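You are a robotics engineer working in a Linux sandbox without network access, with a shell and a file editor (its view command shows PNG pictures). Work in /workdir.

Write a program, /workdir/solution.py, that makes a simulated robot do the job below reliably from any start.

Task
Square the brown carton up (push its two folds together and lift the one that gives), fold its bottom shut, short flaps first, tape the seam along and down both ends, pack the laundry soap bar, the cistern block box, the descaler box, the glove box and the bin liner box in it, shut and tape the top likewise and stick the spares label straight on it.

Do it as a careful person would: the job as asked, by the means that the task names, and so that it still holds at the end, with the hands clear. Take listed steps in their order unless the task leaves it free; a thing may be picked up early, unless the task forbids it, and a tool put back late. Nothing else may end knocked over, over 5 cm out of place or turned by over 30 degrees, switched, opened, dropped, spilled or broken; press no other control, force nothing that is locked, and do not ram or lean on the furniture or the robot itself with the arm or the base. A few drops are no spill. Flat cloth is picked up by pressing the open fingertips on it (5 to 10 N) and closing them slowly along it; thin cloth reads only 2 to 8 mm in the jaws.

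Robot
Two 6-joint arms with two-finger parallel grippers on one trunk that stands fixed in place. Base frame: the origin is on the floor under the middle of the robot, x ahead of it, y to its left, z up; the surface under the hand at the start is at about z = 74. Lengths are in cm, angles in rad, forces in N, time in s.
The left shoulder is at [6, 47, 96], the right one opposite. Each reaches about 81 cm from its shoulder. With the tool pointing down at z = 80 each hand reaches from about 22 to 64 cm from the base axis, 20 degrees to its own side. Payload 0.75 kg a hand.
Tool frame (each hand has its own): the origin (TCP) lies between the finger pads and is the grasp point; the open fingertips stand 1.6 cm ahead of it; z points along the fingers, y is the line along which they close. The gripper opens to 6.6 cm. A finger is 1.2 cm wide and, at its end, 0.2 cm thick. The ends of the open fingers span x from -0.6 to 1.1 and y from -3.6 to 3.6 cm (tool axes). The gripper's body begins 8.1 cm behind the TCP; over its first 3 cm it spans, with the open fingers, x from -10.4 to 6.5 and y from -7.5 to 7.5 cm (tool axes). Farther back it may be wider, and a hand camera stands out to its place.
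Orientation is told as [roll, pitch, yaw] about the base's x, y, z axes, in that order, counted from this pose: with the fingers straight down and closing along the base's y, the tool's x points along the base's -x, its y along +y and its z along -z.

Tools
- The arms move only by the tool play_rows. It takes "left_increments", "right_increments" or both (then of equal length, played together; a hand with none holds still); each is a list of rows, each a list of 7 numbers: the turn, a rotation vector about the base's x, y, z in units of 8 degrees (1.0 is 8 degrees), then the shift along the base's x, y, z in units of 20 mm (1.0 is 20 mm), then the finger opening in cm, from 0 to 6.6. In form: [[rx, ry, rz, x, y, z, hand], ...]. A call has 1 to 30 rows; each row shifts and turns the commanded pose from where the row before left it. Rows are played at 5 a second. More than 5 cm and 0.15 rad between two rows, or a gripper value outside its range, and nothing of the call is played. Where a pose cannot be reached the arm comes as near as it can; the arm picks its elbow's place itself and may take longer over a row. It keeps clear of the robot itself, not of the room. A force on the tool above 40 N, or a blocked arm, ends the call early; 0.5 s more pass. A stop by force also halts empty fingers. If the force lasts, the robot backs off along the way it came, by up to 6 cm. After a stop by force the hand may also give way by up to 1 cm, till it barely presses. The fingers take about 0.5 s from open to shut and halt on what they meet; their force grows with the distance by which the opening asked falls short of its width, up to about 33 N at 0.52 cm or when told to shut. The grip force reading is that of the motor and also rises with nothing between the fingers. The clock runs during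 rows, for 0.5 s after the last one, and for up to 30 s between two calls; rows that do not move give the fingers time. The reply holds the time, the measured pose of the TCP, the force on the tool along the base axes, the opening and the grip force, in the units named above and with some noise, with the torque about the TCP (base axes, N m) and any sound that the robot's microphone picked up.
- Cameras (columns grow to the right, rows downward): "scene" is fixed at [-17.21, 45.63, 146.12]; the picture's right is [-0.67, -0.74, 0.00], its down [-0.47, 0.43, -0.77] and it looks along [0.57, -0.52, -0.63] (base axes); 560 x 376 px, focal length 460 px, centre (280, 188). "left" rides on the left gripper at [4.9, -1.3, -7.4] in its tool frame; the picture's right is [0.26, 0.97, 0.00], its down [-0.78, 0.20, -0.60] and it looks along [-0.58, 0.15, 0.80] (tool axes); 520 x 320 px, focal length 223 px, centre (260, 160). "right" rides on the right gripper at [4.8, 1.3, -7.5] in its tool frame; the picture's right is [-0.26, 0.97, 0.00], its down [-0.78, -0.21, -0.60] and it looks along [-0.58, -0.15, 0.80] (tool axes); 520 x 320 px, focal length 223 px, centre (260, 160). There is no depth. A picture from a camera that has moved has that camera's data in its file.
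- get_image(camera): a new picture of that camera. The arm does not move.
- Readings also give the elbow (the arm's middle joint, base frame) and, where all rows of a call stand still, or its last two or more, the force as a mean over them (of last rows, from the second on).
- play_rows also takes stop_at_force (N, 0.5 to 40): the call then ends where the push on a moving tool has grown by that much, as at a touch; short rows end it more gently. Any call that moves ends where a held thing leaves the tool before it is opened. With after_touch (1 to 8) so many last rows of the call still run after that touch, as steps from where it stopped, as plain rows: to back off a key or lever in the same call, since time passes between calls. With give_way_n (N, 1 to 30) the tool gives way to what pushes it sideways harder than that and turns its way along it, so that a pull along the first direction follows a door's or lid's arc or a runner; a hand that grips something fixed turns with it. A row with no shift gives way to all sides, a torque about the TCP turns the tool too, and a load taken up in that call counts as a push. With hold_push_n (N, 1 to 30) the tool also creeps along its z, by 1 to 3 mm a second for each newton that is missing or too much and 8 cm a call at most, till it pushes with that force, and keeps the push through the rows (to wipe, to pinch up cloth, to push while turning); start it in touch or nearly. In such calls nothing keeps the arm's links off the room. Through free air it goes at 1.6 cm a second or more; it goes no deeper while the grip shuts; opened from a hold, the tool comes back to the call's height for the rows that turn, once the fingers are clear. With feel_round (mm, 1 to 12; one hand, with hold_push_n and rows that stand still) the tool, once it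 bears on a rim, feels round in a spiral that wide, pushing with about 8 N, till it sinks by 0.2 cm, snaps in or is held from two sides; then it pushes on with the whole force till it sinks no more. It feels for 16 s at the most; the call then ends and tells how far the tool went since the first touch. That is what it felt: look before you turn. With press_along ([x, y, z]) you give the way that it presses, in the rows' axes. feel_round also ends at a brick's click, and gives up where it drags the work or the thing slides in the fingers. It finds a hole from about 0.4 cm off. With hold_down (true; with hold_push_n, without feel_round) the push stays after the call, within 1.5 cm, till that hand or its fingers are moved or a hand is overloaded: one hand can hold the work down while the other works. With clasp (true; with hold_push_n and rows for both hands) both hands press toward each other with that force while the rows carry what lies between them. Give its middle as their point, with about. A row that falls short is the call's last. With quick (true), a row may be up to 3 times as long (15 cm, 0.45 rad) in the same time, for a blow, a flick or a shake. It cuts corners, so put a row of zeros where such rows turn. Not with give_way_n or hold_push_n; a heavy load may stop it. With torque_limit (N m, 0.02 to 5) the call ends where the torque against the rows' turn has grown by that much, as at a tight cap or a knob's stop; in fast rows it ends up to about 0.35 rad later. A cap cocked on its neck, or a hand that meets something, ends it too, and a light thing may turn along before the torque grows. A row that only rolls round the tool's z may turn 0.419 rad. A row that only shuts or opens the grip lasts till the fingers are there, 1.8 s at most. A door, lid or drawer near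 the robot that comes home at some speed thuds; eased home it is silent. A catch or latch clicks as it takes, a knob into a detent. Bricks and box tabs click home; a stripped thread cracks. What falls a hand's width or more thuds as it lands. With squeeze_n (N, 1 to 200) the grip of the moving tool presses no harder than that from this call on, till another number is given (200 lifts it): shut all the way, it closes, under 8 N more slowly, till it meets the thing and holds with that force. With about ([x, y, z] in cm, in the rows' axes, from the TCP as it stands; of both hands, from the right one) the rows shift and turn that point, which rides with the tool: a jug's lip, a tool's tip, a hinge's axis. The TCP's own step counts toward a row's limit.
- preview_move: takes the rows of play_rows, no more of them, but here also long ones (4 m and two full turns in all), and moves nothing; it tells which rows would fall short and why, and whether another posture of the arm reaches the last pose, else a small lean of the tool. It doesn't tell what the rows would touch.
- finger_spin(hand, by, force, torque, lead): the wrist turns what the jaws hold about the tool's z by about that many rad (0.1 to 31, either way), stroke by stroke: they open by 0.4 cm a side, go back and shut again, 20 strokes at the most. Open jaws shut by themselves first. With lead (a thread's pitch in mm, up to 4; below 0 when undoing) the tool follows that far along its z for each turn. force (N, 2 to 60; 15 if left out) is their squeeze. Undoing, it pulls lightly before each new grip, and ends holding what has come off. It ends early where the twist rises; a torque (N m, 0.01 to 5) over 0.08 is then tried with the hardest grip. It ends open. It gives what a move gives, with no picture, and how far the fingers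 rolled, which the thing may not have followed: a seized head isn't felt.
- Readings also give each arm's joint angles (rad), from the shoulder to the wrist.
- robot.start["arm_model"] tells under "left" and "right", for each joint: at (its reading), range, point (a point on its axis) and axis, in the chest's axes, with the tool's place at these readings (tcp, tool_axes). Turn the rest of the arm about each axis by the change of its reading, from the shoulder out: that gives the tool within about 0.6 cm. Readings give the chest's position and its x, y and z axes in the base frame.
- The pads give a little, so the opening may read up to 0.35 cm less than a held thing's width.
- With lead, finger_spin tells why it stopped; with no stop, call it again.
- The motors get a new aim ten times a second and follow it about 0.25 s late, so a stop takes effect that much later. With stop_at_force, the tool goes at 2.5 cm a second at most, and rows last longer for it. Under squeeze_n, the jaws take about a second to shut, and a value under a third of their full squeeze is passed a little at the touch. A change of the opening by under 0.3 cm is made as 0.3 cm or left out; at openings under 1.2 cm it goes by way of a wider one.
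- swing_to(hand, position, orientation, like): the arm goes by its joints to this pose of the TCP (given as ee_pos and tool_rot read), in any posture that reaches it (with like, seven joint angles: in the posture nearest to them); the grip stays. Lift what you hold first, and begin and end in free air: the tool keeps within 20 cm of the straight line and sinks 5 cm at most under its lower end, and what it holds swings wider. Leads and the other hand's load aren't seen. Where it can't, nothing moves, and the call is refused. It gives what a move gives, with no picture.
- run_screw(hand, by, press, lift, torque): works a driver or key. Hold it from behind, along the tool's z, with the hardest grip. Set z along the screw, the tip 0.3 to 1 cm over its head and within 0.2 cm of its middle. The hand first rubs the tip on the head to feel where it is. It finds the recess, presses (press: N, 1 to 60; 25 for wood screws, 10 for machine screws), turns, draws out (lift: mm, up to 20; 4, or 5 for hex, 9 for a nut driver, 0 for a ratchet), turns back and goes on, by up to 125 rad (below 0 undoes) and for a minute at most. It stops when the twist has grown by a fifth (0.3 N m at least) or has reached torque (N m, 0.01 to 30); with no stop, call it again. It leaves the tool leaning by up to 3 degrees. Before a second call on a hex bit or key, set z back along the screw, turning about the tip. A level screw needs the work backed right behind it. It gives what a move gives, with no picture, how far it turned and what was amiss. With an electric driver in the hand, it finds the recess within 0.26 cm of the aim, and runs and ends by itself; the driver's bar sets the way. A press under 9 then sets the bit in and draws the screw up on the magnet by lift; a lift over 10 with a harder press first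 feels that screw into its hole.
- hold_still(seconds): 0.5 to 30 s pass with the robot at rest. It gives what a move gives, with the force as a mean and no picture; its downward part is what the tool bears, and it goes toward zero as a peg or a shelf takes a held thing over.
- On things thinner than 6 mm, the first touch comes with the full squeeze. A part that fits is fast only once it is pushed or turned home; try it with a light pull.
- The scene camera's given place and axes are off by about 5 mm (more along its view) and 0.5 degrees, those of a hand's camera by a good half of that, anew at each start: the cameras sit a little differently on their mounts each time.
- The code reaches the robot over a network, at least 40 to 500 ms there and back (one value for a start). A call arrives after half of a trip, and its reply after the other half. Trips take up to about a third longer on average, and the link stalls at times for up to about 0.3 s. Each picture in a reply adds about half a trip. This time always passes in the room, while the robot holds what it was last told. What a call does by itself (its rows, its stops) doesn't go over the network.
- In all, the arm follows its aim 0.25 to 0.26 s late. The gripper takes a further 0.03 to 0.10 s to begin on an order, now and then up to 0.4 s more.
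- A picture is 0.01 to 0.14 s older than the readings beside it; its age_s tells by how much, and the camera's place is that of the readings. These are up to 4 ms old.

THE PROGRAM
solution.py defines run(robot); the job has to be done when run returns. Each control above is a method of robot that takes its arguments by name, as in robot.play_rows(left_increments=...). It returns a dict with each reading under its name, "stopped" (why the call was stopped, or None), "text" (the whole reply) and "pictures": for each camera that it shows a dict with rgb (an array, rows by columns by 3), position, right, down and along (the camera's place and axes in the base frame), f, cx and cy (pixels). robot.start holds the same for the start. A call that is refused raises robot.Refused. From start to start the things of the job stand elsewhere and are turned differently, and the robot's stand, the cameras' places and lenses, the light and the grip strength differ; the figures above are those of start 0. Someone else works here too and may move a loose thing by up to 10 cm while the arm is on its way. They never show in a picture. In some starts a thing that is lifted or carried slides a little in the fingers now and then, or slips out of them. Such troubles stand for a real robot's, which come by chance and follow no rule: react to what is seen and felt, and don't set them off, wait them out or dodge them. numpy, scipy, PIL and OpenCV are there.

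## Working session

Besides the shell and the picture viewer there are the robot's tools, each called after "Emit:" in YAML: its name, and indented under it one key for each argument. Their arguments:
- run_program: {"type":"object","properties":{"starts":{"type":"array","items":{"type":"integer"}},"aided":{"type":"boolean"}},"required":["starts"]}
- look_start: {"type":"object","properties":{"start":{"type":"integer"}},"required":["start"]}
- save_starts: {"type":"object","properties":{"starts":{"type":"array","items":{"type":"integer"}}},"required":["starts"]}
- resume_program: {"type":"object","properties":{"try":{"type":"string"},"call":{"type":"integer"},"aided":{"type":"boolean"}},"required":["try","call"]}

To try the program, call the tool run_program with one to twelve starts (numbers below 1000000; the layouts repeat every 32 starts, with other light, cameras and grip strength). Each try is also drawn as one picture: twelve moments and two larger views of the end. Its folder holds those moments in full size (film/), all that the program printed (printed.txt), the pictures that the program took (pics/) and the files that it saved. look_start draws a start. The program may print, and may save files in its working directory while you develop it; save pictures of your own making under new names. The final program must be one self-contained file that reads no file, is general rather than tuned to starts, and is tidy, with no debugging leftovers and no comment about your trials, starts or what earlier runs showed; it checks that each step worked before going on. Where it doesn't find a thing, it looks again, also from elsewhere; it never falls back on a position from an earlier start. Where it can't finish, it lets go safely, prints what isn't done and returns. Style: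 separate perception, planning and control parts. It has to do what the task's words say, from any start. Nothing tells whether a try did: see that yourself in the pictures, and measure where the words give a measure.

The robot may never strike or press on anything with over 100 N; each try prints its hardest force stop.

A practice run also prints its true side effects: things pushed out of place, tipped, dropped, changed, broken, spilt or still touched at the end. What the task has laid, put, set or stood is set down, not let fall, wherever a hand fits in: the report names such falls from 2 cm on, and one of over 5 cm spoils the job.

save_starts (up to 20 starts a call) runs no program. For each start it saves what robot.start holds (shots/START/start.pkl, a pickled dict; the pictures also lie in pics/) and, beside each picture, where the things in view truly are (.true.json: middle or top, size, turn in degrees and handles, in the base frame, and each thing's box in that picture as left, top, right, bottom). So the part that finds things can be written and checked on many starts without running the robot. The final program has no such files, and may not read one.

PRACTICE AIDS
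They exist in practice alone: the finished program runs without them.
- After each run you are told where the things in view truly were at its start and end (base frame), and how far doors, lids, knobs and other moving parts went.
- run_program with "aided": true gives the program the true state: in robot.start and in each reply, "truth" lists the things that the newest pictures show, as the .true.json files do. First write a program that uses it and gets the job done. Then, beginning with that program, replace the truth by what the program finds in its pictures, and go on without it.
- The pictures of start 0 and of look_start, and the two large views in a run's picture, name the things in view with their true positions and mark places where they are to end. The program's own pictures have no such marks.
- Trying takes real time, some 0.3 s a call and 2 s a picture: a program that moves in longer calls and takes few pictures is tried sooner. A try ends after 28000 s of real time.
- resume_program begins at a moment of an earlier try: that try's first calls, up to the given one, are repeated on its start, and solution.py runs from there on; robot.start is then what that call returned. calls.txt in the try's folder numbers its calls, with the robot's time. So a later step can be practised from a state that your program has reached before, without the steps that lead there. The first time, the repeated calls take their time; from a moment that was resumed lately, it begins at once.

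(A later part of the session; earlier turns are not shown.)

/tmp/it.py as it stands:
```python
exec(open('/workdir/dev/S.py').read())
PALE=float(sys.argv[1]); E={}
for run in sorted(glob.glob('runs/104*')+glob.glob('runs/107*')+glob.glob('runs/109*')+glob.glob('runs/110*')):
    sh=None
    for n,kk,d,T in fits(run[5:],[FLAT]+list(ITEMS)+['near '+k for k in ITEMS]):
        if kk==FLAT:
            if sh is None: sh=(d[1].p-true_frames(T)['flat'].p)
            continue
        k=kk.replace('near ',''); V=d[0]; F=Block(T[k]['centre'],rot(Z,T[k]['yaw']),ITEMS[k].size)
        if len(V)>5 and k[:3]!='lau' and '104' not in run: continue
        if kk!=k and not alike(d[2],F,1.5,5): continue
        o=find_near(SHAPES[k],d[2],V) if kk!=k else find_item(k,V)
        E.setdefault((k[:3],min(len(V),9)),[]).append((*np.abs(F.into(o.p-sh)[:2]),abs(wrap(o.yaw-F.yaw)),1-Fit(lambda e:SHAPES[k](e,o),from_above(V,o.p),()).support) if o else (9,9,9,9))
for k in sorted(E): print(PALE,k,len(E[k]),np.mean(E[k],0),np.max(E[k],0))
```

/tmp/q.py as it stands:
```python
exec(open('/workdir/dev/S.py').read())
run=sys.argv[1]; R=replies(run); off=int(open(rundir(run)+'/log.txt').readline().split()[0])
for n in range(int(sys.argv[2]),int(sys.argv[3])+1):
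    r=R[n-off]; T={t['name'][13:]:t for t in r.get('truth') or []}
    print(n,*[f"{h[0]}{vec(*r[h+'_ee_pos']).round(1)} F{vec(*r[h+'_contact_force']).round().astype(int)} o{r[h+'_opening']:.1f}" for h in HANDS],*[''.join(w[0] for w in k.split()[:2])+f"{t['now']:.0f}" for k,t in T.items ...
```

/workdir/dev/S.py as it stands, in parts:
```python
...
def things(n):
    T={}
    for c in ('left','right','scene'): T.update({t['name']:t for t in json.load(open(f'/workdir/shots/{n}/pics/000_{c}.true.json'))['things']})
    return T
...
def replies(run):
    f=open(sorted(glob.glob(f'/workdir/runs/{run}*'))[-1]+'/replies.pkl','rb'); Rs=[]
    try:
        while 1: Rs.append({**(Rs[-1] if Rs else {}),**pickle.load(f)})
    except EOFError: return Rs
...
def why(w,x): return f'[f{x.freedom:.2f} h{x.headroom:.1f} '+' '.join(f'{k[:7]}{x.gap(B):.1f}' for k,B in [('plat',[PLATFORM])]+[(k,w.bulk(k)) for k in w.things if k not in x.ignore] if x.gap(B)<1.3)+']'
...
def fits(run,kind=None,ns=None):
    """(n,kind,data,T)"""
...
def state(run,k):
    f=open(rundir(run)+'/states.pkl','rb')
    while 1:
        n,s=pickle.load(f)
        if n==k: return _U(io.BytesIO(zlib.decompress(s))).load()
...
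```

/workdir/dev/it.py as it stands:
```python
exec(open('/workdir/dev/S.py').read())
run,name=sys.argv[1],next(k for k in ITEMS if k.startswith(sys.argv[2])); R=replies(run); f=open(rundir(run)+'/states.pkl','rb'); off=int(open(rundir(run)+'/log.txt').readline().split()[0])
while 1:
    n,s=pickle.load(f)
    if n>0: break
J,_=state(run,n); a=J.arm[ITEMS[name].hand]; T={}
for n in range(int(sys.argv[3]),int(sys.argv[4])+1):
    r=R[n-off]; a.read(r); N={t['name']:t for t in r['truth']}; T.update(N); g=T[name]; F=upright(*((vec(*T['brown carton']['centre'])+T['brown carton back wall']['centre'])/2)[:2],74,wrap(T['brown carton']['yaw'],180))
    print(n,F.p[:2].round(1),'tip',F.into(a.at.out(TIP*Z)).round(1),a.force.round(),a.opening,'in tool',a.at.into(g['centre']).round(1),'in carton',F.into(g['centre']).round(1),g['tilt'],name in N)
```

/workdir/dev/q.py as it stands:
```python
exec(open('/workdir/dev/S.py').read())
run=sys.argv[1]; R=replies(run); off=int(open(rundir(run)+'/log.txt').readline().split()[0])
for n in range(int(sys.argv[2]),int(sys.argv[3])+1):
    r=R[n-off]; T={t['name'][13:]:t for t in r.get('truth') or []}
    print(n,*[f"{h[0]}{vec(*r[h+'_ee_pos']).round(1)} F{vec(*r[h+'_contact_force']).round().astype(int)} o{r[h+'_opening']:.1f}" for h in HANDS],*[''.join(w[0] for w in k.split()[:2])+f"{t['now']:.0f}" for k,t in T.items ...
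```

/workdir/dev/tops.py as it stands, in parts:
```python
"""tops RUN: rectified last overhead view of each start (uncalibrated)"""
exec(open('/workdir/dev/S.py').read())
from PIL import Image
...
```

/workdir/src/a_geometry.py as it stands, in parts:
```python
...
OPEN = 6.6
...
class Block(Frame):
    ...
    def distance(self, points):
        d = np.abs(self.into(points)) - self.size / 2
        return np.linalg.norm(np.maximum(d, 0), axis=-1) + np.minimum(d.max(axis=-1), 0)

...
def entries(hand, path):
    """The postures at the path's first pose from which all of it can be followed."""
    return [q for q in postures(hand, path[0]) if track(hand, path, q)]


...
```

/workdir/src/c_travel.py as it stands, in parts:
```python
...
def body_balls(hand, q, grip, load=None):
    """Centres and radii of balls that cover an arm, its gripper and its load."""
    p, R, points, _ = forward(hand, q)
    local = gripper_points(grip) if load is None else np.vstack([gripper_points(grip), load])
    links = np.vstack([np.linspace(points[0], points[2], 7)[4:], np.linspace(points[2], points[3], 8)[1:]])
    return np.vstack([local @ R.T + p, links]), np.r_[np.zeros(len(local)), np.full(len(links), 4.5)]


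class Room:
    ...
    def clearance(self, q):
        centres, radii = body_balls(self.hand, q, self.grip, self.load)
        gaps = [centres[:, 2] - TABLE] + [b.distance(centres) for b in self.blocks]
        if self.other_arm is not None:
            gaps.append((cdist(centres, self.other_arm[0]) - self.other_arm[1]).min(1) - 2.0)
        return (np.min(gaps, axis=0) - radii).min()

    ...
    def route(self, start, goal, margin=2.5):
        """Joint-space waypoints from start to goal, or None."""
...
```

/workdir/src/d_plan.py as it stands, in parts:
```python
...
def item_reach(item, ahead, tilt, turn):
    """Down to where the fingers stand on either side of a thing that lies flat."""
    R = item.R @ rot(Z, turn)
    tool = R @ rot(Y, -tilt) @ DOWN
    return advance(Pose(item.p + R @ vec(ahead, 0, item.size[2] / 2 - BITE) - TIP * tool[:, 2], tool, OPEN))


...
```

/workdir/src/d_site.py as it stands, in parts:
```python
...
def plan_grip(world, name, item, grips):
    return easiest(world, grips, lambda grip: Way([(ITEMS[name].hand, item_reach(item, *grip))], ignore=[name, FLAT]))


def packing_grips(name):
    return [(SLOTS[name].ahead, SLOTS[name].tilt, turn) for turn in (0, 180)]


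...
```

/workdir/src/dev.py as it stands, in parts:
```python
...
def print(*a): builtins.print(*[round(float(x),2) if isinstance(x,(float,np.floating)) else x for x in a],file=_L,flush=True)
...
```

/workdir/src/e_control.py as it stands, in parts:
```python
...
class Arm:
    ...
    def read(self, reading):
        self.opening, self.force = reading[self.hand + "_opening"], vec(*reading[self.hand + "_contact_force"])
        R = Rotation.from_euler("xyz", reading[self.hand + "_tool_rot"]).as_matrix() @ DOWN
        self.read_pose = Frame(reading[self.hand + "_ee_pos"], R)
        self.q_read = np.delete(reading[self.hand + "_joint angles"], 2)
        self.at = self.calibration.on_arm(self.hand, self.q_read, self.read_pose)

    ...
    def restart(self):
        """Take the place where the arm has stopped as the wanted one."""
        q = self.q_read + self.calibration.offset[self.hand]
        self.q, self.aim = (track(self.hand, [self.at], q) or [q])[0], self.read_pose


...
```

```bash
cd /workdir && python3 dev/it.py 151_start110 descaler 494 560 | cut -c1-200 | head -40; python3 dev/q.py 151_start110 496 512 | cut -c1-220; python3 dev/q.py 151_start110 535 560 | cut -c1-220; ls runs/151_start110 runs/151_start110/pics | tail -30
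```

```text
494 [35.6 -4.8] tip [-3.5 51.6 15.1] [-7. -2. -1.] 6.59 in tool [-3.1  1.  15.4] in carton [-1.5 46.9  1.8] 0 True
495 [35.6 -4.8] tip [-0.9 41.9 11.7] [ 6. -0. -2.] 6.59 in tool [5.3 7.4 8. ] in carton [-1.5 46.9  1.8] 0 True
496 [35.6 -4.8] tip [-6.7 46.5  8.8] [ 5. -1. -0.] 6.59 in tool [-0.6  0.3 10.3] in carton [-1.5 46.9  1.8] 0 True
497 [35.6 -4.8] tip [-6.7 46.5  8.8] [ 5. -1. -1.] 6.59 in tool [-0.6  0.2 10.3] in carton [-1.5 46.9  1.8] 0 True
498 [35.6 -4.8] tip [-6.7 46.5  8.8] [ 5. -1. -1.] 6.59 in tool [-0.6  0.2 10.3] in carton [-1.5 46.9  1.8] 0 True
499 [35.6 -4.8] tip [-6.3 46.7  7.5] [-5.  2.  2.] 6.59 in tool [-0.9  0.   9. ] in carton [-1.5 46.9  1.8] 0 True
500 [35.6 -4.8] tip [-2.6 46.8  1.9] [-4.  1.  5.] 6.59 in tool [-0.9  0.1  2.3] in carton [-1.5 46.9  1.8] 0 True
501 [35.6 -4.8] tip [-2.6 46.8  1.9] [-4.  1.  5.] 6.59 in tool [-0.9  0.1  2.3] in carton [-1.5 46.9  1.8] 0 True
502 [35.6 -4.8] tip [-2.5 46.8  1.8] [-5. -0.  2.] 4.33 in tool [-0.9  0.1  2.2] in carton [-1.4 46.9  1.8] 0 True
503 [35.6 -4.8] tip [-2.6 46.8  9. ] [ 6. -3. -5.] 4.33 in tool [-0.8  0.   2.2] in carton [-1.5 46.9  9.1] 7 True
504 [35.6 -4.8] tip [ 2.7 44.7 12.4] [-2. -1.  0.] 1.33 in tool [11.7  0.2  4.5] in carton [-3.  43.9  1.8] 0 True
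505 [35.6 -4.8] tip [ 3.1 44.6 12.7] [-0. -1. -1.] 0.0 in tool [12.2  0.3  4.3] in carton [-3.  43.9  1.8] 0 True
506 [35.6 -4.8] tip [ 3.2 44.5 12.9] [-2. -1. -1.] 2.0 in tool [12.4  0.5  4.2] in carton [-3.  43.9  1.8] 0 True
507 [35.6 -4.8] tip [ 1.  44.6 20.3] [ 6. -3. -1.] 2.0 in tool [17.6  1.5  8.7] in carton [-3.  43.9  1.8] 0 True
508 [35.6 -4.8] tip [ 1.  44.6 20.3] [ 4. -1.  0.] 2.0 in tool [17.5  1.6  8.7] in carton [-3.  43.9  1.8] 0 True
509 [35.6 -4.8] tip [ 1.  44.6 20.3] [ 5. -1.  1.] 2.0 in tool [17.5  1.6  8.7] in carton [-3.  43.9  1.8] 0 True
510 [35.6 -4.8] tip [ 1.1 44.3 20.6] [-4. -1. -2.] 6.59 in tool [17.8  2.1  8.6] in carton [-3.  43.9  1.8] 0 True
511 [35.6 -4.8] tip [ 1.3 38.3 23.6] [-5.  1. -3.] 6.59 in tool [18.  10.5 11.1] in carton [-3.  43.9  1.8] 0 True
512 [35.6 -4.8] tip [-8.3 50.6 28.7] [-5.  1. -4.] 6.59 in tool [-4.9 -7.  28.5] in carton [-3.  43.9  1.8] 0 True
513 [35.6 -4.8] tip [-8.2 50.6 28.8] [-5. -0. -4.] 6.59 in tool [-4.8 -7.  28.6] in carton [-3.  43.9  1.8] 0 True
514 [35.6 -4.8] tip [-8.2 50.6 28.8] [-4.  0. -4.] 6.59 in tool [-4.8 -7.  28.6] in carton [-3.  43.9  1.8] 0 True
515 [35.6 -4.8] tip [-8.2 50.6 28.8] [-4.  0. -4.] 6.59 in tool [-4.8 -7.  28.6] in carton [-3.  43.9  1.8] 0 True
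516 [35.6 -4.8] tip [-8.2 50.6 28.8] [-4.  0. -4.] 6.59 in tool [-4.8 -7.  28.6] in carton [-3.  43.9  1.8] 0 True
517 [35.6 -4.8] tip [-8.2 50.6 28.8] [-4.  0. -4.] 6.59 in tool [-4.8 -7.  28.6] in carton [-3.  43.9  1.8] 0 True
518 [35.6 -4.8] tip [ 7.8 24.1 30.5] [-14.   4.  -4.] 6.59 in tool [30.1 15.3 15.5] in carton [-3.  43.9  1.8] 0 True
519 [35.6 -4.8] tip [ 7.8 24.1 30.5] [-14.   4.  -4.] 6.59 in tool [30.1 15.3 15.5] in carton [-3.  43.9  1.8] 0 True
520 [35.6 -4.8] tip [-7.2 23.5 31.4] [ 6. -3.  3.] 6.59 in tool [25.8 22.9 12.4] in carton [-3.  43.9  1.8] 0 True
521 [35.6 -4.8] tip [-7.2 23.5 31.4] [ 6. -3.  3.] 6.59 in tool [25.8 22.9 12.4] in carton [-3.  43.9  1.8] 0 True
522 [35.6 -4.8] tip [-7.2 23.5 31.4] [ 6. -3.  3.] 6.59 in tool [25.8 22.9 12.4] in carton [-3.  43.9  1.8] 0 True
523 [35.6 -4.8] tip [-8.5 50.5 28.7] [ 5. -1.  2.] 6.59 in tool [-5.1 -7.  28.5] in carton [-3.  43.9  1.8] 0 True
524 [35.6 -4.8] tip [-8.5 50.5 28.7] [ 6. -0.  2.] 6.59 in tool [-5.1 -7.  28.5] in carton [-3.  43.9  1.8] 0 True
525 [35.6 -4.8] tip [-8.5 50.5 28.7] [ 6. -0.  2.] 6.59 in tool [-5.1 -7.  28.5] in carton [-3.  43.9  1.8] 0 True
526 [35.6 -4.8] tip [-8.5 50.5 28.7] [ 6. -1.  2.] 6.59 in tool [-5.1 -7.  28.5] in carton [-3.  43.9  1.8] 0 True
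527 [35.6 -4.8] tip [-8.5 50.5 28.7] [ 6. -1.  2.] 6.59 in tool [-5.1 -7.  28.5] in carton [-3.  43.9  1.8] 0 True
528 [35.6 -4.8] tip [-8.5 50.5 28.7] [ 6. -1.  2.] 6.59 in tool [-5.1 -7.  28.5] in carton [-3.  43.9  1.8] 0 True
529 [35.6 -4.8] tip [-8.5 50.5 28.7] [ 6. -1.  2.] 6.59 in tool [-5.1 -7.  28.5] in carton [-3.  43.9  1.8] 0 True
530 [35.6 -4.8] tip [ 7.8 24.  30.5] [-14.   5.  -4.] 6.59 in tool [30.1 15.2 15.5] in carton [-3.  43.9  1.8] 0 True
531 [35.6 -4.8] tip [ 7.8 24.  30.5] [-14.   5.  -4.] 6.59 in tool [30.1 15.2 15.5] in carton [-3.  43.9  1.8] 0 True
532 [35.6 -4.8] tip [-7.3 23.5 31.3] [ 7. -4.  4.] 6.59 in tool [25.6 23.1 12.3] in carton [-3.  43.9  1.8] 0 True
533 [35.6 -4.8] tip [-7.3 23.5 31.3] [ 7. -4.  4.] 6.59 in tool [25.6 23.1 12.3] in carton [-3.  43.9  1.8] 0 True
496 l[30.8 40.6 84.1] F[ 5 -1  0] o6.6 r[ 30.3 -46.5 104.4] F[ 0 -1 -5] o6.6 fb90 [49.6, -54.9, 76.9]
497 l[30.8 40.7 84.1] F[ 5 -1 -1] o6.6 r[ 30.3 -46.6 104.4] F[ 0  1 -4] o6.6 fb90 [49.6, -54.9, 76.9]
498 l[30.8 40.7 84.1] F[ 5 -1 -1] o6.6 r[ 30.3 -46.6 104.4] F[ 0  1 -4] o6.6 [49.6, -54.9, 76.9]
499 l[31.  40.8 82.6] F[-5  2  2] o6.6 r[ 30.3 -46.6 104.4] F[ 0  0 -4] o6.6 [49.6, -54.9, 76.9]
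500 l[34.4 40.8 76.8] F[-4  1  5] o6.6 r[ 30.3 -46.6 104.4] F[ 1  0 -5] o6.6 [49.6, -54.9, 76.9]
501 l[34.4 40.8 76.8] F[-4  1  5] o6.6 r[ 30.3 -46.6 104.4] F[ 1  0 -5] o6.6 [49.6, -54.9, 76.9]
502 l[34.5 40.8 76.7] F[-5  0  2] o4.3 r[ 30.3 -46.6 104.4] F[ 0  0 -5] o6.6 [49.6, -54.9, 76.9]
503 l[34.4 40.9 83.8] F[ 6 -3 -5] o4.3 r[ 30.3 -46.6 104.4] F[ 1  1 -4] o6.6 [49.6, -54.9, 76.9]
504 l[39.5 38.3 87. ] F[-2 -1  0] o1.3 r[ 30.3 -46.6 104.4] F[-2 -1 -3] o6.6 [49.6, -54.9, 76.9]
505 l[39.9 38.2 87.4] F[ 0 -1 -1] o0.0 r[ 30.2 -46.6 104.4] F[-2  0 -2] o6.6 [49.6, -54.9, 76.9]
506 l[40.  38.1 87.5] F[-2 -1 -1] o2.0 r[ 30.2 -46.6 104.4] F[-2  0 -2] o6.6 [49.6, -54.9, 76.9]
507 l[37.8 38.3 95. ] F[ 6 -3 -1] o2.0 r[ 30.2 -46.6 104.4] F[-2  0 -2] o6.6 [49.6, -54.9, 76.9]
508 l[37.8 38.3 95. ] F[ 4 -1  0] o2.0 r[ 30.4 -46.6 104.8] F[ 1  0 -3] o6.6 [49.6, -54.9, 76.9]
509 l[37.8 38.3 95. ] F[ 5 -1  1] o2.0 r[ 30.5 -46.6 112.6] F[-4 -1 -5] o6.6 [49.6, -54.9, 76.9]
510 l[37.9 38.1 95.2] F[-4 -1 -2] o6.6 r[ 30.5 -46.6 112.6] F[-4 -1 -5] o6.6 [49.6, -54.9, 76.9]
511 l[37.6 33.3 98. ] F[-5  1 -3] o6.6 r[ 30.5 -46.6 112.7] F[-4 -1 -6] o6.6 [49.6, -54.9, 76.9]
512 l[ 30.   46.7 104.3] F[-5  1 -4] o6.6 r[ 30.5 -46.6 112.7] F[-4  0 -6] o6.6 [49.6, -54.9, 76.9]
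535 l[ 29.5  20.3 105.6] F[ 6 -4  2] o6.6 r[ 30.4 -46.4 104.1] F[ 0  0 -4] o6.6 lw88 [54.4, 19.5, 77.7]
536 l[33.8 38.9 90.9] F[1 0 2] o6.6 r[ 30.4 -46.5 104.2] F[ 1  1 -2] o6.6 [49.6, -54.9, 76.9]
537 l[33.8 38.9 90.9] F[1 0 2] o6.6 r[ 30.4 -46.5 104.2] F[ 1  1 -2] o6.6 [49.6, -54.9, 76.9]
538 l[34.4 47.6 90.3] F[-6 -2 -1] o6.6 r[ 30.4 -46.5 104.2] F[ 2  1 -4] o6.6 [54.4, 19.5, 77.7]
539 l[34.4 47.6 90.3] F[-6 -2 -1] o6.6 r[ 30.4 -46.5 104.2] F[ 2  1 -4] o6.6 [54.4, 19.5, 77.7]
540 l[34.4 47.6 90.3] F[-6 -2 -1] o6.6 r[ 30.4 -46.5 104.2] F[ 2  1 -4] o6.6 [54.4, 19.5, 77.7]
547_left.json
547_left.png
561_right.json
561_right.png
563_right.json
563_right.png
565_left.json
565_left.png
567_left.json
567_left.png
568_scene.json
568_scene.png
571_right.json
571_right.png
573_right.json
573_right.png
575_right.json
575_right.png
577_left.json
577_left.png
579_left.json
579_left.png
580_scene.json
580_scene.png
583_left.json
583_left.png
585_left.json
585_left.png
586_scene.json
586_scene.pngTraceback (most recent call last):
  File "/workdir/dev/it.py", line 8, in <module>
    r=R[n-off]; a.read(r); N={t['name']:t for t in r['truth']}; T.update(N); g=T[name]; F=upright(*((vec(*T['brown carton']['centre'])+T['brown carton back wall']['centre'])/2)[:2],74,wrap(T['brown carton']['yaw'],180))
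      ~^^^^^^^
IndexError: list index out of range
Traceback (most recent call last):
  File "/workdir/dev/q.py", line 4, in <module>
    r=R[n-off]; T={t['name'][13:]:t for t in r.get('truth') or []}
      ~^^^^^^^
IndexError: list index out of range
```

```bash
cd /workdir && sed -n '/^def item_reach/,/^def packing_paths/p' src/d_plan.py; sed -n '/^GUN_IN_TOOL/,/^def taping_keys/p' src/d_plan.py; cat dev/S.py
```

```text
def item_reach(item, ahead, tilt, turn):
    """Down to where the fingers stand on either side of a thing that lies flat."""
    R = item.R @ rot(Z, turn)
    tool = R @ rot(Y, -tilt) @ DOWN
    return advance(Pose(item.p + R @ vec(ahead, 0, item.size[2] / 2 - BITE) - TIP * tool[:, 2], tool, OPEN))


def packing_pose(x, tilt, y, height, lean, grip):
    """Carton frame, on the table: the fingertips at a place in the open carton."""
    R = rot(X, -lean) @ rot(Y, -tilt) @ DOWN
    return Pose(vec(x, y, height) - TIP * R[:, 2], R, grip)


def packing_paths(floor, name):
GUN_IN_TOOL = Frame(*GUN_GRASP[:2]).inverse


def holding(gun, held, push=np.zeros(3)):
    """The tool's pose that puts the gun, which lies at `held` in the tool's frame, at `gun`."""
    R = gun.R @ held.R.T
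    return Pose(gun.p - R @ held.p, R, 0.0, push)


def tipped(gun, pitch, back, rise=0.0):
    """The lying gun tipped up on its nose, which is drawn back."""
    level, R = upright(*gun.p, gun.yaw), rot(Y, pitch)
    return level.frame(Frame(NOSE + (-back, 0, rise) - R @ NOSE, R @ level.R.T @ gun.R))


def gun_raising(gun, held, pitch=65):
    """From lying to steep, with the nose on the table: a level gun would swivel in the jaws, and a swivelled one turns back."""
    swivel = np.degrees(to_rotvec(held.R @ GUN_IN_TOOL.R.T)[1])
    keys = [(-swivel, 0, 0), (0, pitch, 12 + np.clip(gun.p[0] - 36, 0, 20))]
    return sweep(lambda undone, *key: holding(tipped(gun, *key), slid(held, undone)), keys, 0.8, 0.05)


def gun_lowering(gun, held, q):
    """From hanging over its place, with the joints at q, to lying there: as steep at first as the wrist allows."""
    here = Pose(*forward("right", q)[:2], 0.0)
    paths = [descent(up[-1], 3) + up[-2::-1] for up in (gun_raising(gun, held, pitch) for pitch in (65, 55, 45))]
    return next((path for path in paths if track("right", line(here, path[0]) + path, q)), paths[-1])


def gun_hoisting(gun, along, turn, back):
    """From lying to dangling from fingers that hold it lightly near the end of its handle."""
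    def pose_at(*key):
        p = tipped(gun, *key).out(along * X)
        outward = (p - shoulder("right")) * (1, 1, 0)
        lean = np.interp(np.linalg.norm(outward), (33, 58), (0, 40)) * unit(outward) @ gun.R[:, 0]
        R = rot(Z, gun.yaw) @ rot(Y, -lean) @ rot(Z, turn) @ DOWN
        return Pose(p - 0.3 * R[:, 2], R, 0.0)
    return sweep(pose_at, [(0, 0, 0), (88, back, 0), (88, back, 7)], 1.2)


def gun_turned(gun, angle):
    R = rot(Z, angle) @ gun.R
    return Frame(gun.out(HUB) - R @ HUB, R)


def gun_turn(gun):
    """By how much the lying gun is to be turned about its roll for the wrist to take it in the right posture."""
    def fits(angle):
        path = gun_raising(gun_turned(gun, angle), GUN_IN_TOOL)[::3]
        return any(q[5] > 0 for q in entries("right", path)) and ease("right", path) > 0.04
    least = next(filter(fits, sorted(range(-180, 180, 2), key=abs)), 0)
    return least + 5 * np.sign(least)


def gun_turning(gun, angle):
    grasp = Pose(vec(-3, 0, 0.5), DOWN, 0.0)
    return sweep(lambda a: gun_turned(gun, a).pose(grasp), [(0,), (angle,)], 0.5, 0.05)


def gun_swing():
    """Joint angles by which the hanging gun goes round the outside to the taping posture."""
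    poses = [tool_axes(rot(Z, a) @ X, -Z) for a in (-100, 60)]
    return [next(q for q in postures("right", Pose(vec(34, -42, 113) + HAND_LENGTH * R[:, 2], R, 0)) if q[3] < 0)
            for R in poses]


Roll = namedtuple("Roll", "along height lean push_along push_up cant aside twist", defaults=(0,) * 5)


def roller_pose(held, *key):
    """Carton frame: the gun with its roller at a place by the seam, its handle leaning toward the robot."""
    k = Roll(*key)
    R = rot(Z, k.twist) @ rot(Y, 90 - k.lean) @ rot(X, 90)
    gun = Frame(vec(k.along, k.aside, k.height) - R @ ROLLER, R)
    return holding(gun, slid(held, 0, roll=k.cant), vec(k.push_along, 0, k.push_up))


def taping_keys(rim, lean, aside):
import glob,pickle,time,sys,json,os
exec(''.join(open(f).read() for f in sorted(glob.glob('/workdir/src/[a-f]*_*.py'))))
np.set_printoptions(precision=2,suppress=True,linewidth=200)
def things(n):
    T={}
    for c in ('left','right','scene'): T.update({t['name']:t for t in json.load(open(f'/workdir/shots/{n}/pics/000_{c}.true.json'))['things']})
    return T
def flat_of(n):
    t=things(n)['brown carton inside']; R=rot(Z,t['yaw']); return Frame(vec(*t['top'][:2],74)+R@vec(8.5,4.8,0),R)
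def replies(run):
    f=open(sorted(glob.glob(f'/workdir/runs/{run}*'))[-1]+'/replies.pkl','rb'); Rs=[]
    try:
        while 1: Rs.append({**(Rs[-1] if Rs else {}),**pickle.load(f)})
    except EOFError: return Rs
def cal10():
    C=Calibration(); C.offset={'right':np.radians([-.99,-.12,.15,3.49,-.5,-.76]),'left':np.radians([-1.54,-.11,-.39,4.38,2.31,-3.63])}; C.foot={'right':vec(-.09,-.36,.03),'left':vec(.37,.17,-.05)}; return C
def run_view(run,name,C=None):
    from PIL import Image
    f=sorted(glob.glob(f'/workdir/runs/{run}*'))[-1]+'/pics/'+name; j=json.load(open(f+'.json')); j['rgb']=np.array(Image.open(f+'.png').convert('RGB')); cam=name.split('_')[1]; q=None
    if cam!='scene':
        def d(r):
            R=Rotation.from_euler('xyz',r[cam+'_tool_rot']).as_matrix()@DOWN; return np.linalg.norm(R@camera_mount(cam).p+r[cam+'_ee_pos']-j['position'])
        q=np.delete(min(replies(run),key=d)[cam+'_joint angles'],2)
    v=View(cam,j,q); return C.correct(v) if C else v
def rectify(v,o,u,w,nu,nw,s=20):
    g=np.mgrid[0:nw*s,0:nu*s]/s; P=o+g[1][...,None]*u+g[0][...,None]*w; m=v.project(P).astype(np.float32); return cv2.remap(v.rgb,m[...,0],m[...,1],cv2.INTER_LINEAR)
def show(ims,cols=3,sc=1,names=None):
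    sys.path.insert(0,'/workdir/dev'); from mont import mont; from PIL import Image
    mont([Image.fromarray(np.ascontiguousarray(i)) for i in ims],'/workdir/v/a.png',cols,sc,names or ['']*len(ims))
COL={'laundry soap bar':(230,200,0),'cistern block box':(0,80,220),'descaler box':(0,160,60),'glove box':(240,100,160),'bin liner box':(130,60,190),'label feeder':(60,60,60),'spares label':(170,170,170),'red tape gun':(220,0,0)}
def blocks_of(n):
    T=things(n); B={k:Block(t['centre'],rot(Z,t['yaw']),t['size']) for k,t in T.items() if 'tilt' in t and 'brown carton' not in k}
    if 'label feeder' not in B and 'spares label' in B: l=B['spares label']; B['label feeder']=Block(l.out((0,2.5,-3.75)),l.R,(12,11.8,7.5))
    return B
def top_map(B,s=3):
    im=np.full((70*s,130*s,3),255,np.uint8); px=lambda P:np.round(np.c_[(55-P[:,1])*s,(85-P[:,0])*s]).astype(np.int32)
    for x in range(20,85,10): cv2.line(im,(0,(85-x)*s),(130*s,(85-x)*s),(225,225,225) if x!=40 else (190,190,190))
    for y in range(-70,55,10): cv2.line(im,((55-y)*s,0),((55-y)*s,70*s),(225,225,225) if y else (190,190,190))
    for k,b in B.items():
        P=px(b.out(np.array([(1,1,0),(1,-1,0),(-1,-1,0),(-1,1,0)])*b.size/2))
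        cv2.fillPoly(im,[P],COL[k]) if k in COL else cv2.polylines(im,[P],True,(150,90,30) if 'flat' in k else (0,0,0))
    return im,px
class W0:
    table=74
    def __init__(s,n): s.things=blocks_of(n)
def start_views(n):
    s=pickle.load(open(f'/workdir/shots/{n}/start.pkl','rb'))
    return {c:View(c,p,None if c=='scene' else np.delete(s[c+'_joint angles'],2)) for c,p in s['pictures'].items()}
def survey(s):
    """calibrated survey views, truth, calibration, track points"""
    f=sorted(glob.glob(f'/workdir/runs/*_start{s}/views.pkl'))[-1]; D,T=pickle.load(open(f,'rb')); V=[View(n,p,q) for n,q,p in D]
    hid={h:finger_mask([v for v in V if v.name==h]) for h in HANDS}
    if not os.path.exists(f+'.cal'):
        t=time.time(); C,n,tr,miss=calibrate(V,hid); print(s,n,'t',round(time.time()-t,1),'median miss',np.median(miss).round(2),np.bincount(tr.owner[miss<1]))
        for h in HANDS: print('  ',h,np.degrees(C.offset[h]),C.foot[h],C.mount[h].p)
        pickle.dump(({k:(m.p,m.R) for k,m in C.mount.items()},C.foot,C.offset,tr.points[np.unique(tr.track[miss<1])]),open(f+'.cal','wb'))
    m,foot,off,pts=pickle.load(open(f+'.cal','rb')); C=Calibration(); C.mount={k:Frame(*a) for k,a in m.items()}; C.foot,C.offset=foot,off
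    for v in V: v.hidden=hid.get(v.name)
    return [C.correct(v) for v in V],T,C,pts
SURV=sorted({int(f.split('start')[1].split('/')[0]) for f in glob.glob('/workdir/runs/*/views.pkl')})
def balanced(V):
    W={c:table_colour([v for v in V if v.name==c]) for c in {v.name for v in V}}
    return [v.balance(W[v.name]) for v in V]
def true_frames(T):
    F={n:Block(T[n]['centre'],rot(Z,T[n]['yaw']),T[n]['size']) for n in ITEMS}
    t=T['brown carton inside']; R=rot(Z,t['yaw']); F['flat']=Frame(vec(*t['top'][:2],74)+R@vec(8.5,4.8,0),R)
    t=T['red tape gun']; R=rot(Z,t['yaw']); F['gun']=Frame(t['handles'][0]+R@vec(7.25,0,0),R)
    t=T['spares label']; F['label']=upright(*t['centre'],t['yaw']+90); return F
def overlay(fit,views=None,col=(0,0,255)):
    ims=[]
    for v in views or fit.views:
        im=v.rgb.copy()
        for c,O in fit.shape(v.p,*fit.values).items():
            for o in O:
                if v.into(o)[:,2].min()>1: cv2.polylines(im,[cv2.convexHull(np.int32(16*v.project(o)))],True,col,1,cv2.LINE_AA,4)
        ims.append(im if v.name=='scene' else im[::-1,::-1])
    return ims
def world_of(n):
    d=pickle.load(open('/workdir/dev/lay.pkl','rb'))[n]; w=World(); g=list(d['gun']); g[3]=g[3] if abs(g[3])<25 else 8
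    L=upright(*d['leaf'][:2],74,d['leaf'][2]).frame(Frame((-10,0,0),rot(Y,30))).block(span((0,-23,-1),(10,23,31)))
    w.things={FLAT:upright(*d['flat']),GUN:upright(*g),LEAFLET:L,FEEDER:upright(*d['label']),LABEL:upright(*d['label']),**{k:Block(c,rot(Z,y),ITEMS[k].size) for k,(c,y) in d['items'].items()}}
    ys=[f.p[1] for f in w.things.values()]; w.table=span((29.5 if n in (13,14,16,18) else 24.8 if n in (0,2,3,5,6,15,19,22,23,29) else 20,min(ys)-22,0),(100,max(max(ys)+6,48),148)); return w
def world_map(w,extra=(),s=3):
    im=np.full((75*s,135*s,3),255,np.uint8); px=lambda P:np.round(np.c_[(58-P[:,1])*s,(85-P[:,0])*s]).astype(np.int32)
    for P,c in extra:
        for p in px(P[P[:,2]<78.5]): cv2.circle(im,p.tolist(),0,c)
    for k in w.things:
        for b in w.bulk(k):
            H=cv2.convexHull(px(b.surface(50))); cv2.fillPoly(im,[H],COL[k]) if k in COL else cv2.polylines(im,[H],True,(150,90,30) if k==FLAT else (200,0,0) if k==GUN else (0,0,0))
    return im
def why(w,x): return f'[f{x.freedom:.2f} h{x.headroom:.1f} '+' '.join(f'{k[:7]}{x.gap(B):.1f}' for k,B in [('plat',[PLATFORM])]+[(k,w.bulk(k)) for k in w.things if k not in x.ignore] if x.gap(B)<1.3)+']'
def hh(hand,path,other,opose):
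    """least gap between two arms"""
    qo=max(postures(other,opose),key=lambda q:q[4]); c,r=body_balls(other,qo,opose.grip); g=[]
    for q0 in entries(hand,path):
        g.append(round(min((cdist(a,c)-r-b[:,None]).min() for a,b in (body_balls(hand,q,p.grip) for q,p in zip(track(hand,path,q0),path))),1))
    return g
import io,zlib
class _U(pickle.Unpickler):
    def persistent_load(s,n): return globals().get(n)
def rundir(run): return sorted(glob.glob(f'/workdir/runs/{run}*'))[-1]
def fits(run,kind=None,ns=None):
    """(n,kind,data,T)"""
    from PIL import Image
    d=rundir(run); P=sorted([x for x in glob.glob(d+'/pics/*.png') if '/000_' not in x],key=lambda x:int(os.path.basename(x).split('_')[0])); f=open(d+'/fits.pkl','rb'); g=[l for l in open(d+'/calls.txt')][-(len(replies(run))-1):]; P=P[-sum('get_image' in l for l in g):]
    try:
        while 1:
            n,k,b=pickle.load(f)
            if (kind and not (k in kind if not isinstance(kind,str) else k.startswith(kind))) or (ns and n not in ns): continue
            data,T,W=_U(io.BytesIO(zlib.decompress(b))).load()
            for v in data[0]:
                assert v.name in P[v.k-1],(v.name,P[v.k-1]); v.rgb=np.array(Image.open(P[v.k-1]).convert('RGB')); v.balance(W[v.name])
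            yield n,k,data,T
    except EOFError: pass
def state(run,k):
    f=open(rundir(run)+'/states.pkl','rb')
    while 1:
        n,s=pickle.load(f)
        if n==k: return _U(io.BytesIO(zlib.decompress(s))).load()
def ev(v,c):
    e=np.dstack([np.uint8(127+127*v.evidence(c))]*3); return e if v.name=='scene' else e[::-1,::-1]
def tape_map(V,T,s=8):
    """unrolled strip: near wall | top | far wall, from the best view of each"""
    f,b=T['brown carton'],T['brown carton back wall']; rim=upright(*(vec(*f['centre'])+b['centre'])/2+5.5*Z,wrap(f['yaw'],180)); ims=[]
    for o,u,n,L in (((-12.35,6,-10),Z,-X,10),((-12.5,6,0),X,Z,25),((12.35,6,0),-Z,X,10)):
        c=rim.out(vec(*o)+u*L/2-6*Y); v=max(V,key=lambda v:unit(v.p-c)@(rim.R@n)); ims+=[rectify(v,rim.out(o),rim.R@u,-rim.R[:,1],L,12,s),np.zeros((12*s,2,3),np.uint8)]
    return np.hstack(ims)
```

```bash
cd /workdir && ls runs/151_start110 | head -20; tail -5 runs/151_start110/calls.txt | cut -c1-200; python3 dev/q.py 151_start110 539 541 2>&1| cut -c1-200 | head -3; sed -n 1,143p src/dev.py | cut -c1-220
```

```text
calls.txt
film
film.png
fits.pkl
log.txt
pics
printed.txt
replies.pkl
solution.py
states.pkl
536 1529.8 s play_rows
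537 1530.2 s get_image
538 1533.4 s play_rows
539 1534.0 s get_image
540 1534.6 s get_image
539 l[34.4 47.6 90.3] F[-6 -2 -1] o6.6 r[ 30.4 -46.5 104.2] F[ 2  1 -4] o6.6 [54.4, 19.5, 77.7]
540 l[34.4 47.6 90.3] F[-6 -2 -1] o6.6 r[ 30.4 -46.5 104.2] F[ 2  1 -4] o6.6 [54.4, 19.5, 77.7]
Traceback (most recent call last):

# ---- dev ----
import builtins, pickle, time, sys, io, base64, zlib, functools
np.set_printoptions(precision=2,suppress=True,linewidth=200)
_L=open('log.txt','w')
def print(*a): builtins.print(*[round(float(x),2) if isinstance(x,(float,np.floating)) else x for x in a],file=_L,flush=True)
def dbg(*a): print('   .',_spy.n,*a)
_S=open('replies.pkl','wb'); _K=open('states.pkl','wb'); _F=open('fits.pkl','wb')
class _P(pickle.Pickler):
    def persistent_id(s,o):
        if isinstance(o,type) and o.__module__==Frame.__module__: return o.__name__
        if isinstance(o,Spy): return '_spy'
class _U(pickle.Unpickler):
    def persistent_load(s,n): return globals()[n]
def _dumps(o): f=io.BytesIO(); _P(f).dump(o); return zlib.compress(f.getvalue(),1)
View.__getstate__=lambda v:{**v.__dict__,'known':{},'hsv':None,'rgb':None}
View.__copy__=lambda v:(o:=object.__new__(View),o.__dict__.update(v.__dict__))[0]
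class Spy:
    def __init__(s,r):
        global _spy; _spy=s; s.r=r; s.start=r.start; s.Refused=r.Refused; s.T={}; s.n=FROM; s.np=0; s.job=None; s.note(r.start)
    def save(s): pickle.dump((s.n,_dumps((s.job,s.T))),_K); _K.flush()
    def note(s,o):
        s.new={t['name']:dict(t,n=s.n) for t in o.get('truth') or []}; s.T.update(s.new)
        pickle.dump({k:v for k,v in o.items() if k!='pictures'},_S); _S.flush()
    def __getattr__(s,k):
        def f(**kw):
            try: o=getattr(s.r,k)(**kw)
            except s.Refused as e: print('  ! refused',s.n,k,str(e)[:150]); raise
            s.n+=1; s.note(o); s.np+=k=='get_image'
            if k!='get_image':
                e=[l[:200] for l in o['text'].split('\n') if l and not l.startswith(('left_','right_','chest','clock','left joints','right joints','stops so')) and 'squeeze' not in l and set(l.replace(',','').split())-{'
                if e: print('  !',s.n,e)
            return o
        return f
def pic(*cams):
    return [_spy.job.eyes.view(c) for c in cams or ('scene',)]
def fr(f): return None if f is None else f'({f.p[0]:.1f} {f.p[1]:.1f} {f.yaw:.0f})'
def true_of(name):
    T=_spy.T
    if name in ITEMS and name in T: return upright(*T[name]['centre'],T[name]['yaw'])
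    if name==FLAT: t=T['brown carton inside']; R=rot(Z,t['yaw']); return Frame(vec(*t['top'][:2],74)+R@vec(8.5,4.8,0),R)
    if name==GUN and 'red tape gun' in T: g=T['red tape gun']; R=rot(Z,g['yaw'])@rot(X,180*(g['tilt']>170)); return Frame(g['handles'][0]+R@vec(7.25,0,0),R)
    if name==LABEL and 'spares label' in T: t=T['spares label']; return upright(*t['centre'],t['yaw']+90)
def err(name,f):
    t=true_of(name)
    return '' if t is None or f is None else f'e({f.p[0]-t.p[0]:.1f} {f.p[1]-t.p[1]:.1f} {wrap(f.yaw-t.yaw):.0f})'
def hinges():
    return ' '.join(''.join(w[0] for w in n.split()[2:4])+f"{t['now']:.0f}" for n,t in sorted(_spy.T.items(),key=lambda a:a[0].split()[3:]+a[0].split()) if 'now' in t and abs(t['now'])>2.5 and 'right wall' not in n and '
def carton_true():
    g=lambda n:_spy.T.get('brown carton'+n); P=[p for p in ((g(''),g(' back wall')),(g(' left wall'),g(' right wall'))) if None not in p]
    if P: a,b=max(P,key=lambda p:min(p[0]['n'],p[1]['n'])); return (vec(*a['centre'])+b['centre'])/2
def _wrap(cls,name,before=None,after=None):
    f=getattr(cls,name) if cls else globals()[name]
    @functools.wraps(f)
    def g(*a,**k):
        if before: before(*a,**k)
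        o=f(*a,**k)
        if after: after(o,*a,**k)
        return o
    setattr(cls,name,g) if cls else globals().__setitem__(name,g)
def _step(name):
    def before(s,*a,**k): _spy.save(); print(_spy.n,name,*[x[:7] if isinstance(x,str) else x for x in a if isinstance(x,(str,int,float,np.number))])
    _wrap(Job,name,before)
for _n in STEPS:
    if hasattr(Job,_n): _step(_n)
def _rec(kind,*data): pickle.dump((_spy.n,kind,_dumps((data,_spy.T,_spy.job.eyes.white))),_F); _F.flush()
_wrap(Body,'picture',after=lambda v,*a:setattr(v,'k',_spy.np))
def _found(o,s,name,*a,**k):
    t=true_of(name)
    if t is not None and not alike(Frame((*o.p[:2],t.p[2]),o.R),t,.8,3) or VERB or name==FLAT: print('   f',_spy.n,name[:7],fr(o),err(name,o))
_wrap(Eyes,'find',after=_found)
def _finder(name,f):
    def g(views):
        o=f(views); _rec(name,views,o)
        if o is None: print('   none',_spy.n,name,len(views))
        return o
    return g
Eyes.FINDERS={n:_finder(n,f) for n,f in Eyes.FINDERS.items()}
_wrap(Eyes,'survey',after=lambda o,s:print('  ','edge',round(s.world.near_edge,1),*[n[:3]+fr(f)+err(n,f) for n,f in s.world.things.items() if n not in (FEEDER,*ITEMS)]))
def _carton(o,guess,views):
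    _rec('carton',views,o,guess); t=carton_true()
    print('   c',_spy.n,len(views),*(('none',t) if o is None else (fr(footing(o)),f'sh{o.shear:.0f}',o.flaps.round().astype(int),'' if t is None else f'e{(o.p-t).round(1)} y{_spy.T["brown carton"]["yaw"]}')),hinges())
_wrap(None,'find_carton',after=_carton)
def _held(o,shape,tool,held,views,*a):
    _rec('held',views,o,tool,held)
    if o is None or not alike(o,held,1.,8) or VERB: print('   h',_spy.n,o and ((o.p-held.p).round(1),round(np.degrees(to_rotvec(o.R@held.R.T)[1]))))
_wrap(None,'find_held',after=_held)
_wrap(Job,'roll',after=lambda o,s,rim,k:print('   r',_spy.n,k[-1][0],o,'snap'*s.body.heard.count('snap'),rim.into(s.arm['right'].at.out(s.arm['right'].contact)).round(1),true_roller().round(1),np.linalg.norm(s.arm['right
def _near(o,shape,frame,views):
    n=next((k for k,f in SHAPES.items() if f is shape),'?'); _rec('near '+n,views,o,frame); t=true_of(n)
    if o is None or t is not None and not alike(Frame((*o.p[:2],t.p[2]),o.R),t,.7,3) or VERB: print('   g',_spy.n,n[:7],err(n,frame),'->',o and err(n,o))
_wrap(None,'find_near',after=_near)
def _wf(o,s,k,**kw): k[-1].squeeze>=3 and print('   w',_spy.n,f"{k[-1].opening} a{o:.2f} h{_spy.T['brown carton left wall']['now']}",*[f"{a.give[2]:.2f}" for a in s.arm.values()])
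_wrap(Job,'work_folds',after=_wf)
_fl=find_label
def find_label(views,*a):
    o=_fl(views,*a); _rec('stuck',views,o); print('   L',fr(o),err(LABEL,o)); return o
def inside():
    F=upright(*carton_true()[:2],74,wrap(_spy.T['brown carton']['yaw'],180))
    return ' '.join(f"{n[:3]}{F.into(t['centre']).round(1)}{wrap(t['yaw']-F.yaw,180):.0f}"+(f"t{t['tilt']}" if t['tilt'] else '') for n,t in _spy.T.items() if n in ITEMS and np.abs(F.into(t['centre'])[:2]).max()<12)
_wrap(Job,'pack',after=lambda *a:print('   in',inside()))
_wrap(None,'area_inside',after=lambda o,c,col,v:(_rec('inside',[v],c),2<o<15 and print('   none? area',_spy.n,o)))
def _tails(o,s):
    c=s.world.things[CARTON]; V=sum((s.eyes.tour('right',end_poses(c.rim,e),1) for e in (1,-1)),[]); _rec('tails',V,c)
_wrap(Job,'return_gun',after=_tails)
def job(robot):
    r=Spy(robot)
    r.job=N=Job(r)
    if STATE:
        r.job,r.T=_U(io.BytesIO(zlib.decompress(base64.b64decode(STATE)))).load(); O=r.job
        for o,n in ((O,N),(O.body,N.body),(O.eyes,N.eyes),(O.world,N.world),*((O.arm[h],N.arm[h]) for h in HANDS)): o.__dict__={**n.__dict__,**o.__dict__}
    return r.job
def true_rim():
    T=_spy.T; f,b=T['brown carton'],T['brown carton back wall']; return upright(*(vec(*f['centre'])+b['centre'])/2+5.3*Z,wrap(f['yaw'],180))
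def true_roller():
    rim=true_rim(); t=_spy.T['red tape gun']; c,h=vec(*t['centre']),vec(*t['handles'][0]); n=-rim.R[:,1]
    u=rot(n,-np.degrees(np.arctan2(1.8,9.3)))@unit(c-h); n=unit(n-u*(n@u)); return rim.into(Frame(h+7.25*u,np.column_stack([u,np.cross(n,u),n])).out(ROLLER))
def true_gun():
    rim=true_rim(); t=_spy.T['red tape gun']; c,h=vec(*t['centre']),vec(*t['handles'][0]); n=-rim.R[:,1]
    u=rot(n,-np.degrees(np.arctan2(1.8,9.3)))@unit(c-h); n=unit(n-u*(n@u)); return Frame(h+7.25*u,np.column_stack([u,np.cross(n,u),n]))
def gun_state():
    a=_spy.job.arm['right']; g=_spy.T['red tape gun']; h,c=a.at.into(g['handles'][0]),a.at.into(g['centre']); d=c-h
    return f"h{h.round(1)} sw{15-np.degrees(np.arctan2(d[2],d[0])):.0f} pry{np.degrees(np.arcsin(d[1]/np.linalg.norm(d)))+11:.1f} o{a.opening} F{a.force.round()}"
def true_lean():
    g=true_gun(); return np.degrees(np.arcsin(g.R[:,0]@true_rim().R[:,0]))
def pieces(J,rim,keys,step=1.0):
    K=[keys[0]]
    for a,b in zip(keys,keys[1:]): K+=[Roll(*k) for k in np.linspace(a,b,2+int(np.hypot(a[0]-b[0],a[1]-b[1])/step-.01))[1:]]
    hold,along=J.arm['left'].want,rim.R[:,0]
    for a,b in zip(K,K[1:]):
        stroke=taping_path(rim,J.gun_held,[a,b]); P=[np.clip(p.push@along,-3,3)*(abs(b.along)>13) for p in stroke]
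        J.body.heard=''; J.body.follow({'right':stroke,'left':[hold._replace(push=hold.push-p*along-abs(p)*Z) for p in P]})
        print(' ',_spy.n,*vec(b.along,b.aside,b.height,b.push_along,b.push_up,b.cant).round(1),repr(J.body.heard),true_roller().round(1),f'L{true_lean():.0f}',gun_state())
def to_far_end(J,lean):
    J.take_gun(); J.check_gun(); rim=J.world.things[CARTON].rim; K=taping_keys(rim,lean,{})
    J.body.travel("right", taping_path(rim, GUN_IN_TOOL, sum(K.values(), [])), [GUN]); J.check_gun(); J.roll(rim,K['reach']); _spy.save(); print(_spy.n,'saved',J.body.reply['right_grip_force'])
    return rim,K
def end_poses(rim, end):
    """Poses from which the right hand's camera sees the near (-1) or far (1) end wall."""
    eyes = (((21, -12, 9), -120), ((21, -17, 9), -80)) if end > 0 else (((-24, -12, 8), 0), ((-22, -8, 11), 0))
    return [gaze("right", rim.out(eye), rim.out((end * HALF_LENGTH, 0, -5)), spin) for eye, spin in eyes]
```

```bash
cd /workdir && export OMP_NUM_THREADS=1 && cat > /tmp/a.py <<'E'
exec(open('/workdir/dev/S.py').read())
J,T=state('151_start110',522)
F=list(fits('151_start110','descaler box'))
n,k,(V,o),T=F[-1]; print(n,o.p,o.yaw,T['descaler box'])
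w=J.world; name='descaler box'; w.things[name]=o
for k,f in w.things.items(): print(k,f.p,round(f.yaw))
for g in packing_grips(name):
    grip,way,cost=plan_grip(w,name,o,[g]); print(g,cost,why(w,way))
    path=item_reach(o,*g)
    R=replies('151_start110')[-1]
    for a in J.arm.values(): a.read(R); a.restart()
    room=J.body.room('left',OPEN,())
    for q in entries('left',path):
        print('  ',q,room.clearance(q),room.clearance(J.arm['left'].q), room.route(J.arm['left'].q,q) is not None)
        c,r=body_balls('left',q,OPEN); print([ (round((b.distance(c)-r).min(),1)) for b in room.blocks])
print(J.arm['left'].q)
E
python3 /tmp/a.py; grep -n "^def advance" -A8 src/*.py | cut -c1-200; grep -n "^EASY\|^FEASIBLE\|EASY," src/*.py
```

```text
540 [35.1  38.96 75.8 ] 4.025456155616695 {'name': 'descaler box', 'centre': [34.9, 39.1, 75.8], 'size': [8.2, 4.4, 3.6], 'yaw': 4.0, 'tilt': 0, 'foot_top_z': [74.0, 77.6], 'n': 540}
label feeder [52.31 19.49 81.5 ] -1
leaflet [ 78.22 -13.64  84.39] -13
tape gun [ 47.37 -57.04  76.9 ] 10
label [52.31 19.49 81.5 ] -1
descaler box [35.1  38.96 75.8 ] 4
glove box [ 38.15 -42.04  75.9 ] 10
bin liner box [ 60.46 -37.65  76.  ] -9
carton [35.55 -4.71 79.45] -3
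(-1.2, 33, 0) 0.0 [f0.19 h5.3 ]
   [ 0.66 -0.19  2.81  1.75 -0.38 -1.11] -0.44417106645165383 11.285301728815725 True
[np.float64(-0.4), np.float64(3.3), np.float64(21.1), np.float64(46.2), np.float64(89.9), np.float64(82.9), np.float64(92.2), np.float64(20.2), np.float64(5.0), np.float64(72.4), np.float64(72.5), np.float64(25.7)]
(-1.2, 33, 180) inf [f-1.00 h5.3 ]
[-0.25  0.05  2.12  0.36  1.2  -0.61]
src/a_geometry.py:103:def advance(pose, distance=8):
src/a_geometry.py-104-    """Up to a pose along the fingers, so that the hand's camera sees where they go."""
src/a_geometry.py-105-    start = shifted(pose, -distance * pose.R[:, 2])
src/a_geometry.py-106-    return [start] + line(start, pose)
src/a_geometry.py-107-
src/a_geometry.py-108-
src/a_geometry.py-109-def sweep(pose_at, keys, step=1.0, turn=0.08):
src/a_geometry.py-110-    """Poses of pose_at(*key) as its arguments run evenly through the keys."""
src/a_geometry.py-111-    path = [pose_at(*keys[0])]
src/d_site.py:7:EASY, FEASIBLE = 0.4, 3.0
```

```bash
cd /workdir && sed -n '/^def shoulder/,$p' src/a_geometry.py | sed -n '1,200p'
```

```text
def shoulder(hand):
    return vec(6, 0, 96) + 47 * SIDE[hand]


def forward(hand, q):
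    """TCP, tool axes, and each joint's point and axis."""
    sign = -SIDE[hand][1]
    waist = from_rotvec(Z * sign * q[0])
    fore = waist @ from_rotvec(Y * (q[1] + q[2] - np.pi / 2))
    rolled = fore @ from_rotvec(X * sign * q[3])
    R = rolled @ from_rotvec(Y * q[4]) @ from_rotvec(X * sign * q[5]) @ FLANGE
    base = shoulder(hand)
    elbow = base + waist @ from_rotvec(Y * (q[1] + ELBOW_OFFSET)) @ Z * UPPER_ARM
    wrist = elbow + fore[:, 0] * FOREARM
    points = np.array([base, base, elbow, wrist, wrist, wrist])
    axes = np.array([sign * Z, waist[:, 1], waist[:, 1], sign * fore[:, 0], rolled[:, 1], sign * R[:, 2]])
    return wrist + HAND_LENGTH * R[:, 2], R, points, axes


def postures(hand, pose):
    """All joint angles that reach the pose."""
    sign = -SIDE[hand][1]
    w = pose.p - HAND_LENGTH * pose.R[:, 2] - shoulder(hand)
    dist = np.linalg.norm(w)
    if not 12 < dist < REACH:
        return []
    waist, rise = np.arctan2(w[1], w[0]), np.arcsin(w[2] / dist)
    at_shoulder = np.arccos((UPPER_ARM ** 2 + dist ** 2 - FOREARM ** 2) / (2 * UPPER_ARM * dist))
    pitch = np.arccos((FOREARM ** 2 + dist ** 2 - UPPER_ARM ** 2) / (2 * FOREARM * dist)) - rise
    lift = np.pi / 2 - rise - at_shoulder - ELBOW_OFFSET
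    W = (from_rotvec(Z * waist) @ from_rotvec(Y * pitch)).T @ pose.R @ FLANGE.T
    found = [vec(sign * waist, lift, pitch + np.pi / 2 - lift,
                 sign * np.arctan2(f * W[1, 0], -f * W[2, 0]),
                 f * np.arccos(np.clip(W[0, 0], -1, 1)),
                 sign * np.arctan2(f * W[0, 1], f * W[0, 2])) for f in (1, -1)]
    return [q for q in found if (q > JOINT_LOW).all() and (q < JOINT_HIGH).all()]


def track(hand, path, q):
    """Joint angles along a path that begins near q; None if the arm cannot follow it."""
    joints = []
    for pose in path:
        near = [n for n in postures(hand, pose) if np.abs(n - q).max() < 0.7]
        if not near:
            return None
        q = near[0]
        joints.append(q)
    return joints


def loose_track(hand, points, q):
    """Joint angles that take the TCP through some points. The tool turns where the wrist would else come straight or to an end."""
    joints = []
    for p in points:
        near = [n for n in postures(hand, Pose(p, forward(hand, q)[1], 0))
                if np.abs(n - q).max() < 0.3 and abs(n[4]) > min(0.25, abs(q[4]))]
        stiff = gauss_newton(lambda arm: forward(hand, np.r_[arm, q[3:]])[0] - p, q[:3])
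        q = near[0] if near else np.r_[np.clip(stiff, q[:3] - 0.15, q[:3] + 0.15), q[3:]]
        joints.append(q)
    return joints


def entries(hand, path):
    """The postures at the path's first pose from which all of it can be followed."""
    return [q for q in postures(hand, path[0]) if track(hand, path, q)]


def ease(hand, path):
    """How far (rad) the best way of following a path stays from the joints' ends and from a straight wrist."""
    runs = [np.array(run) for q in postures(hand, path[0]) if (run := track(hand, path, q))]
    return max((min((run - JOINT_LOW).min(), (JOINT_HIGH - run).min(), np.abs(run[:, 4]).min()) for run in runs),
               default=-1.0)
```

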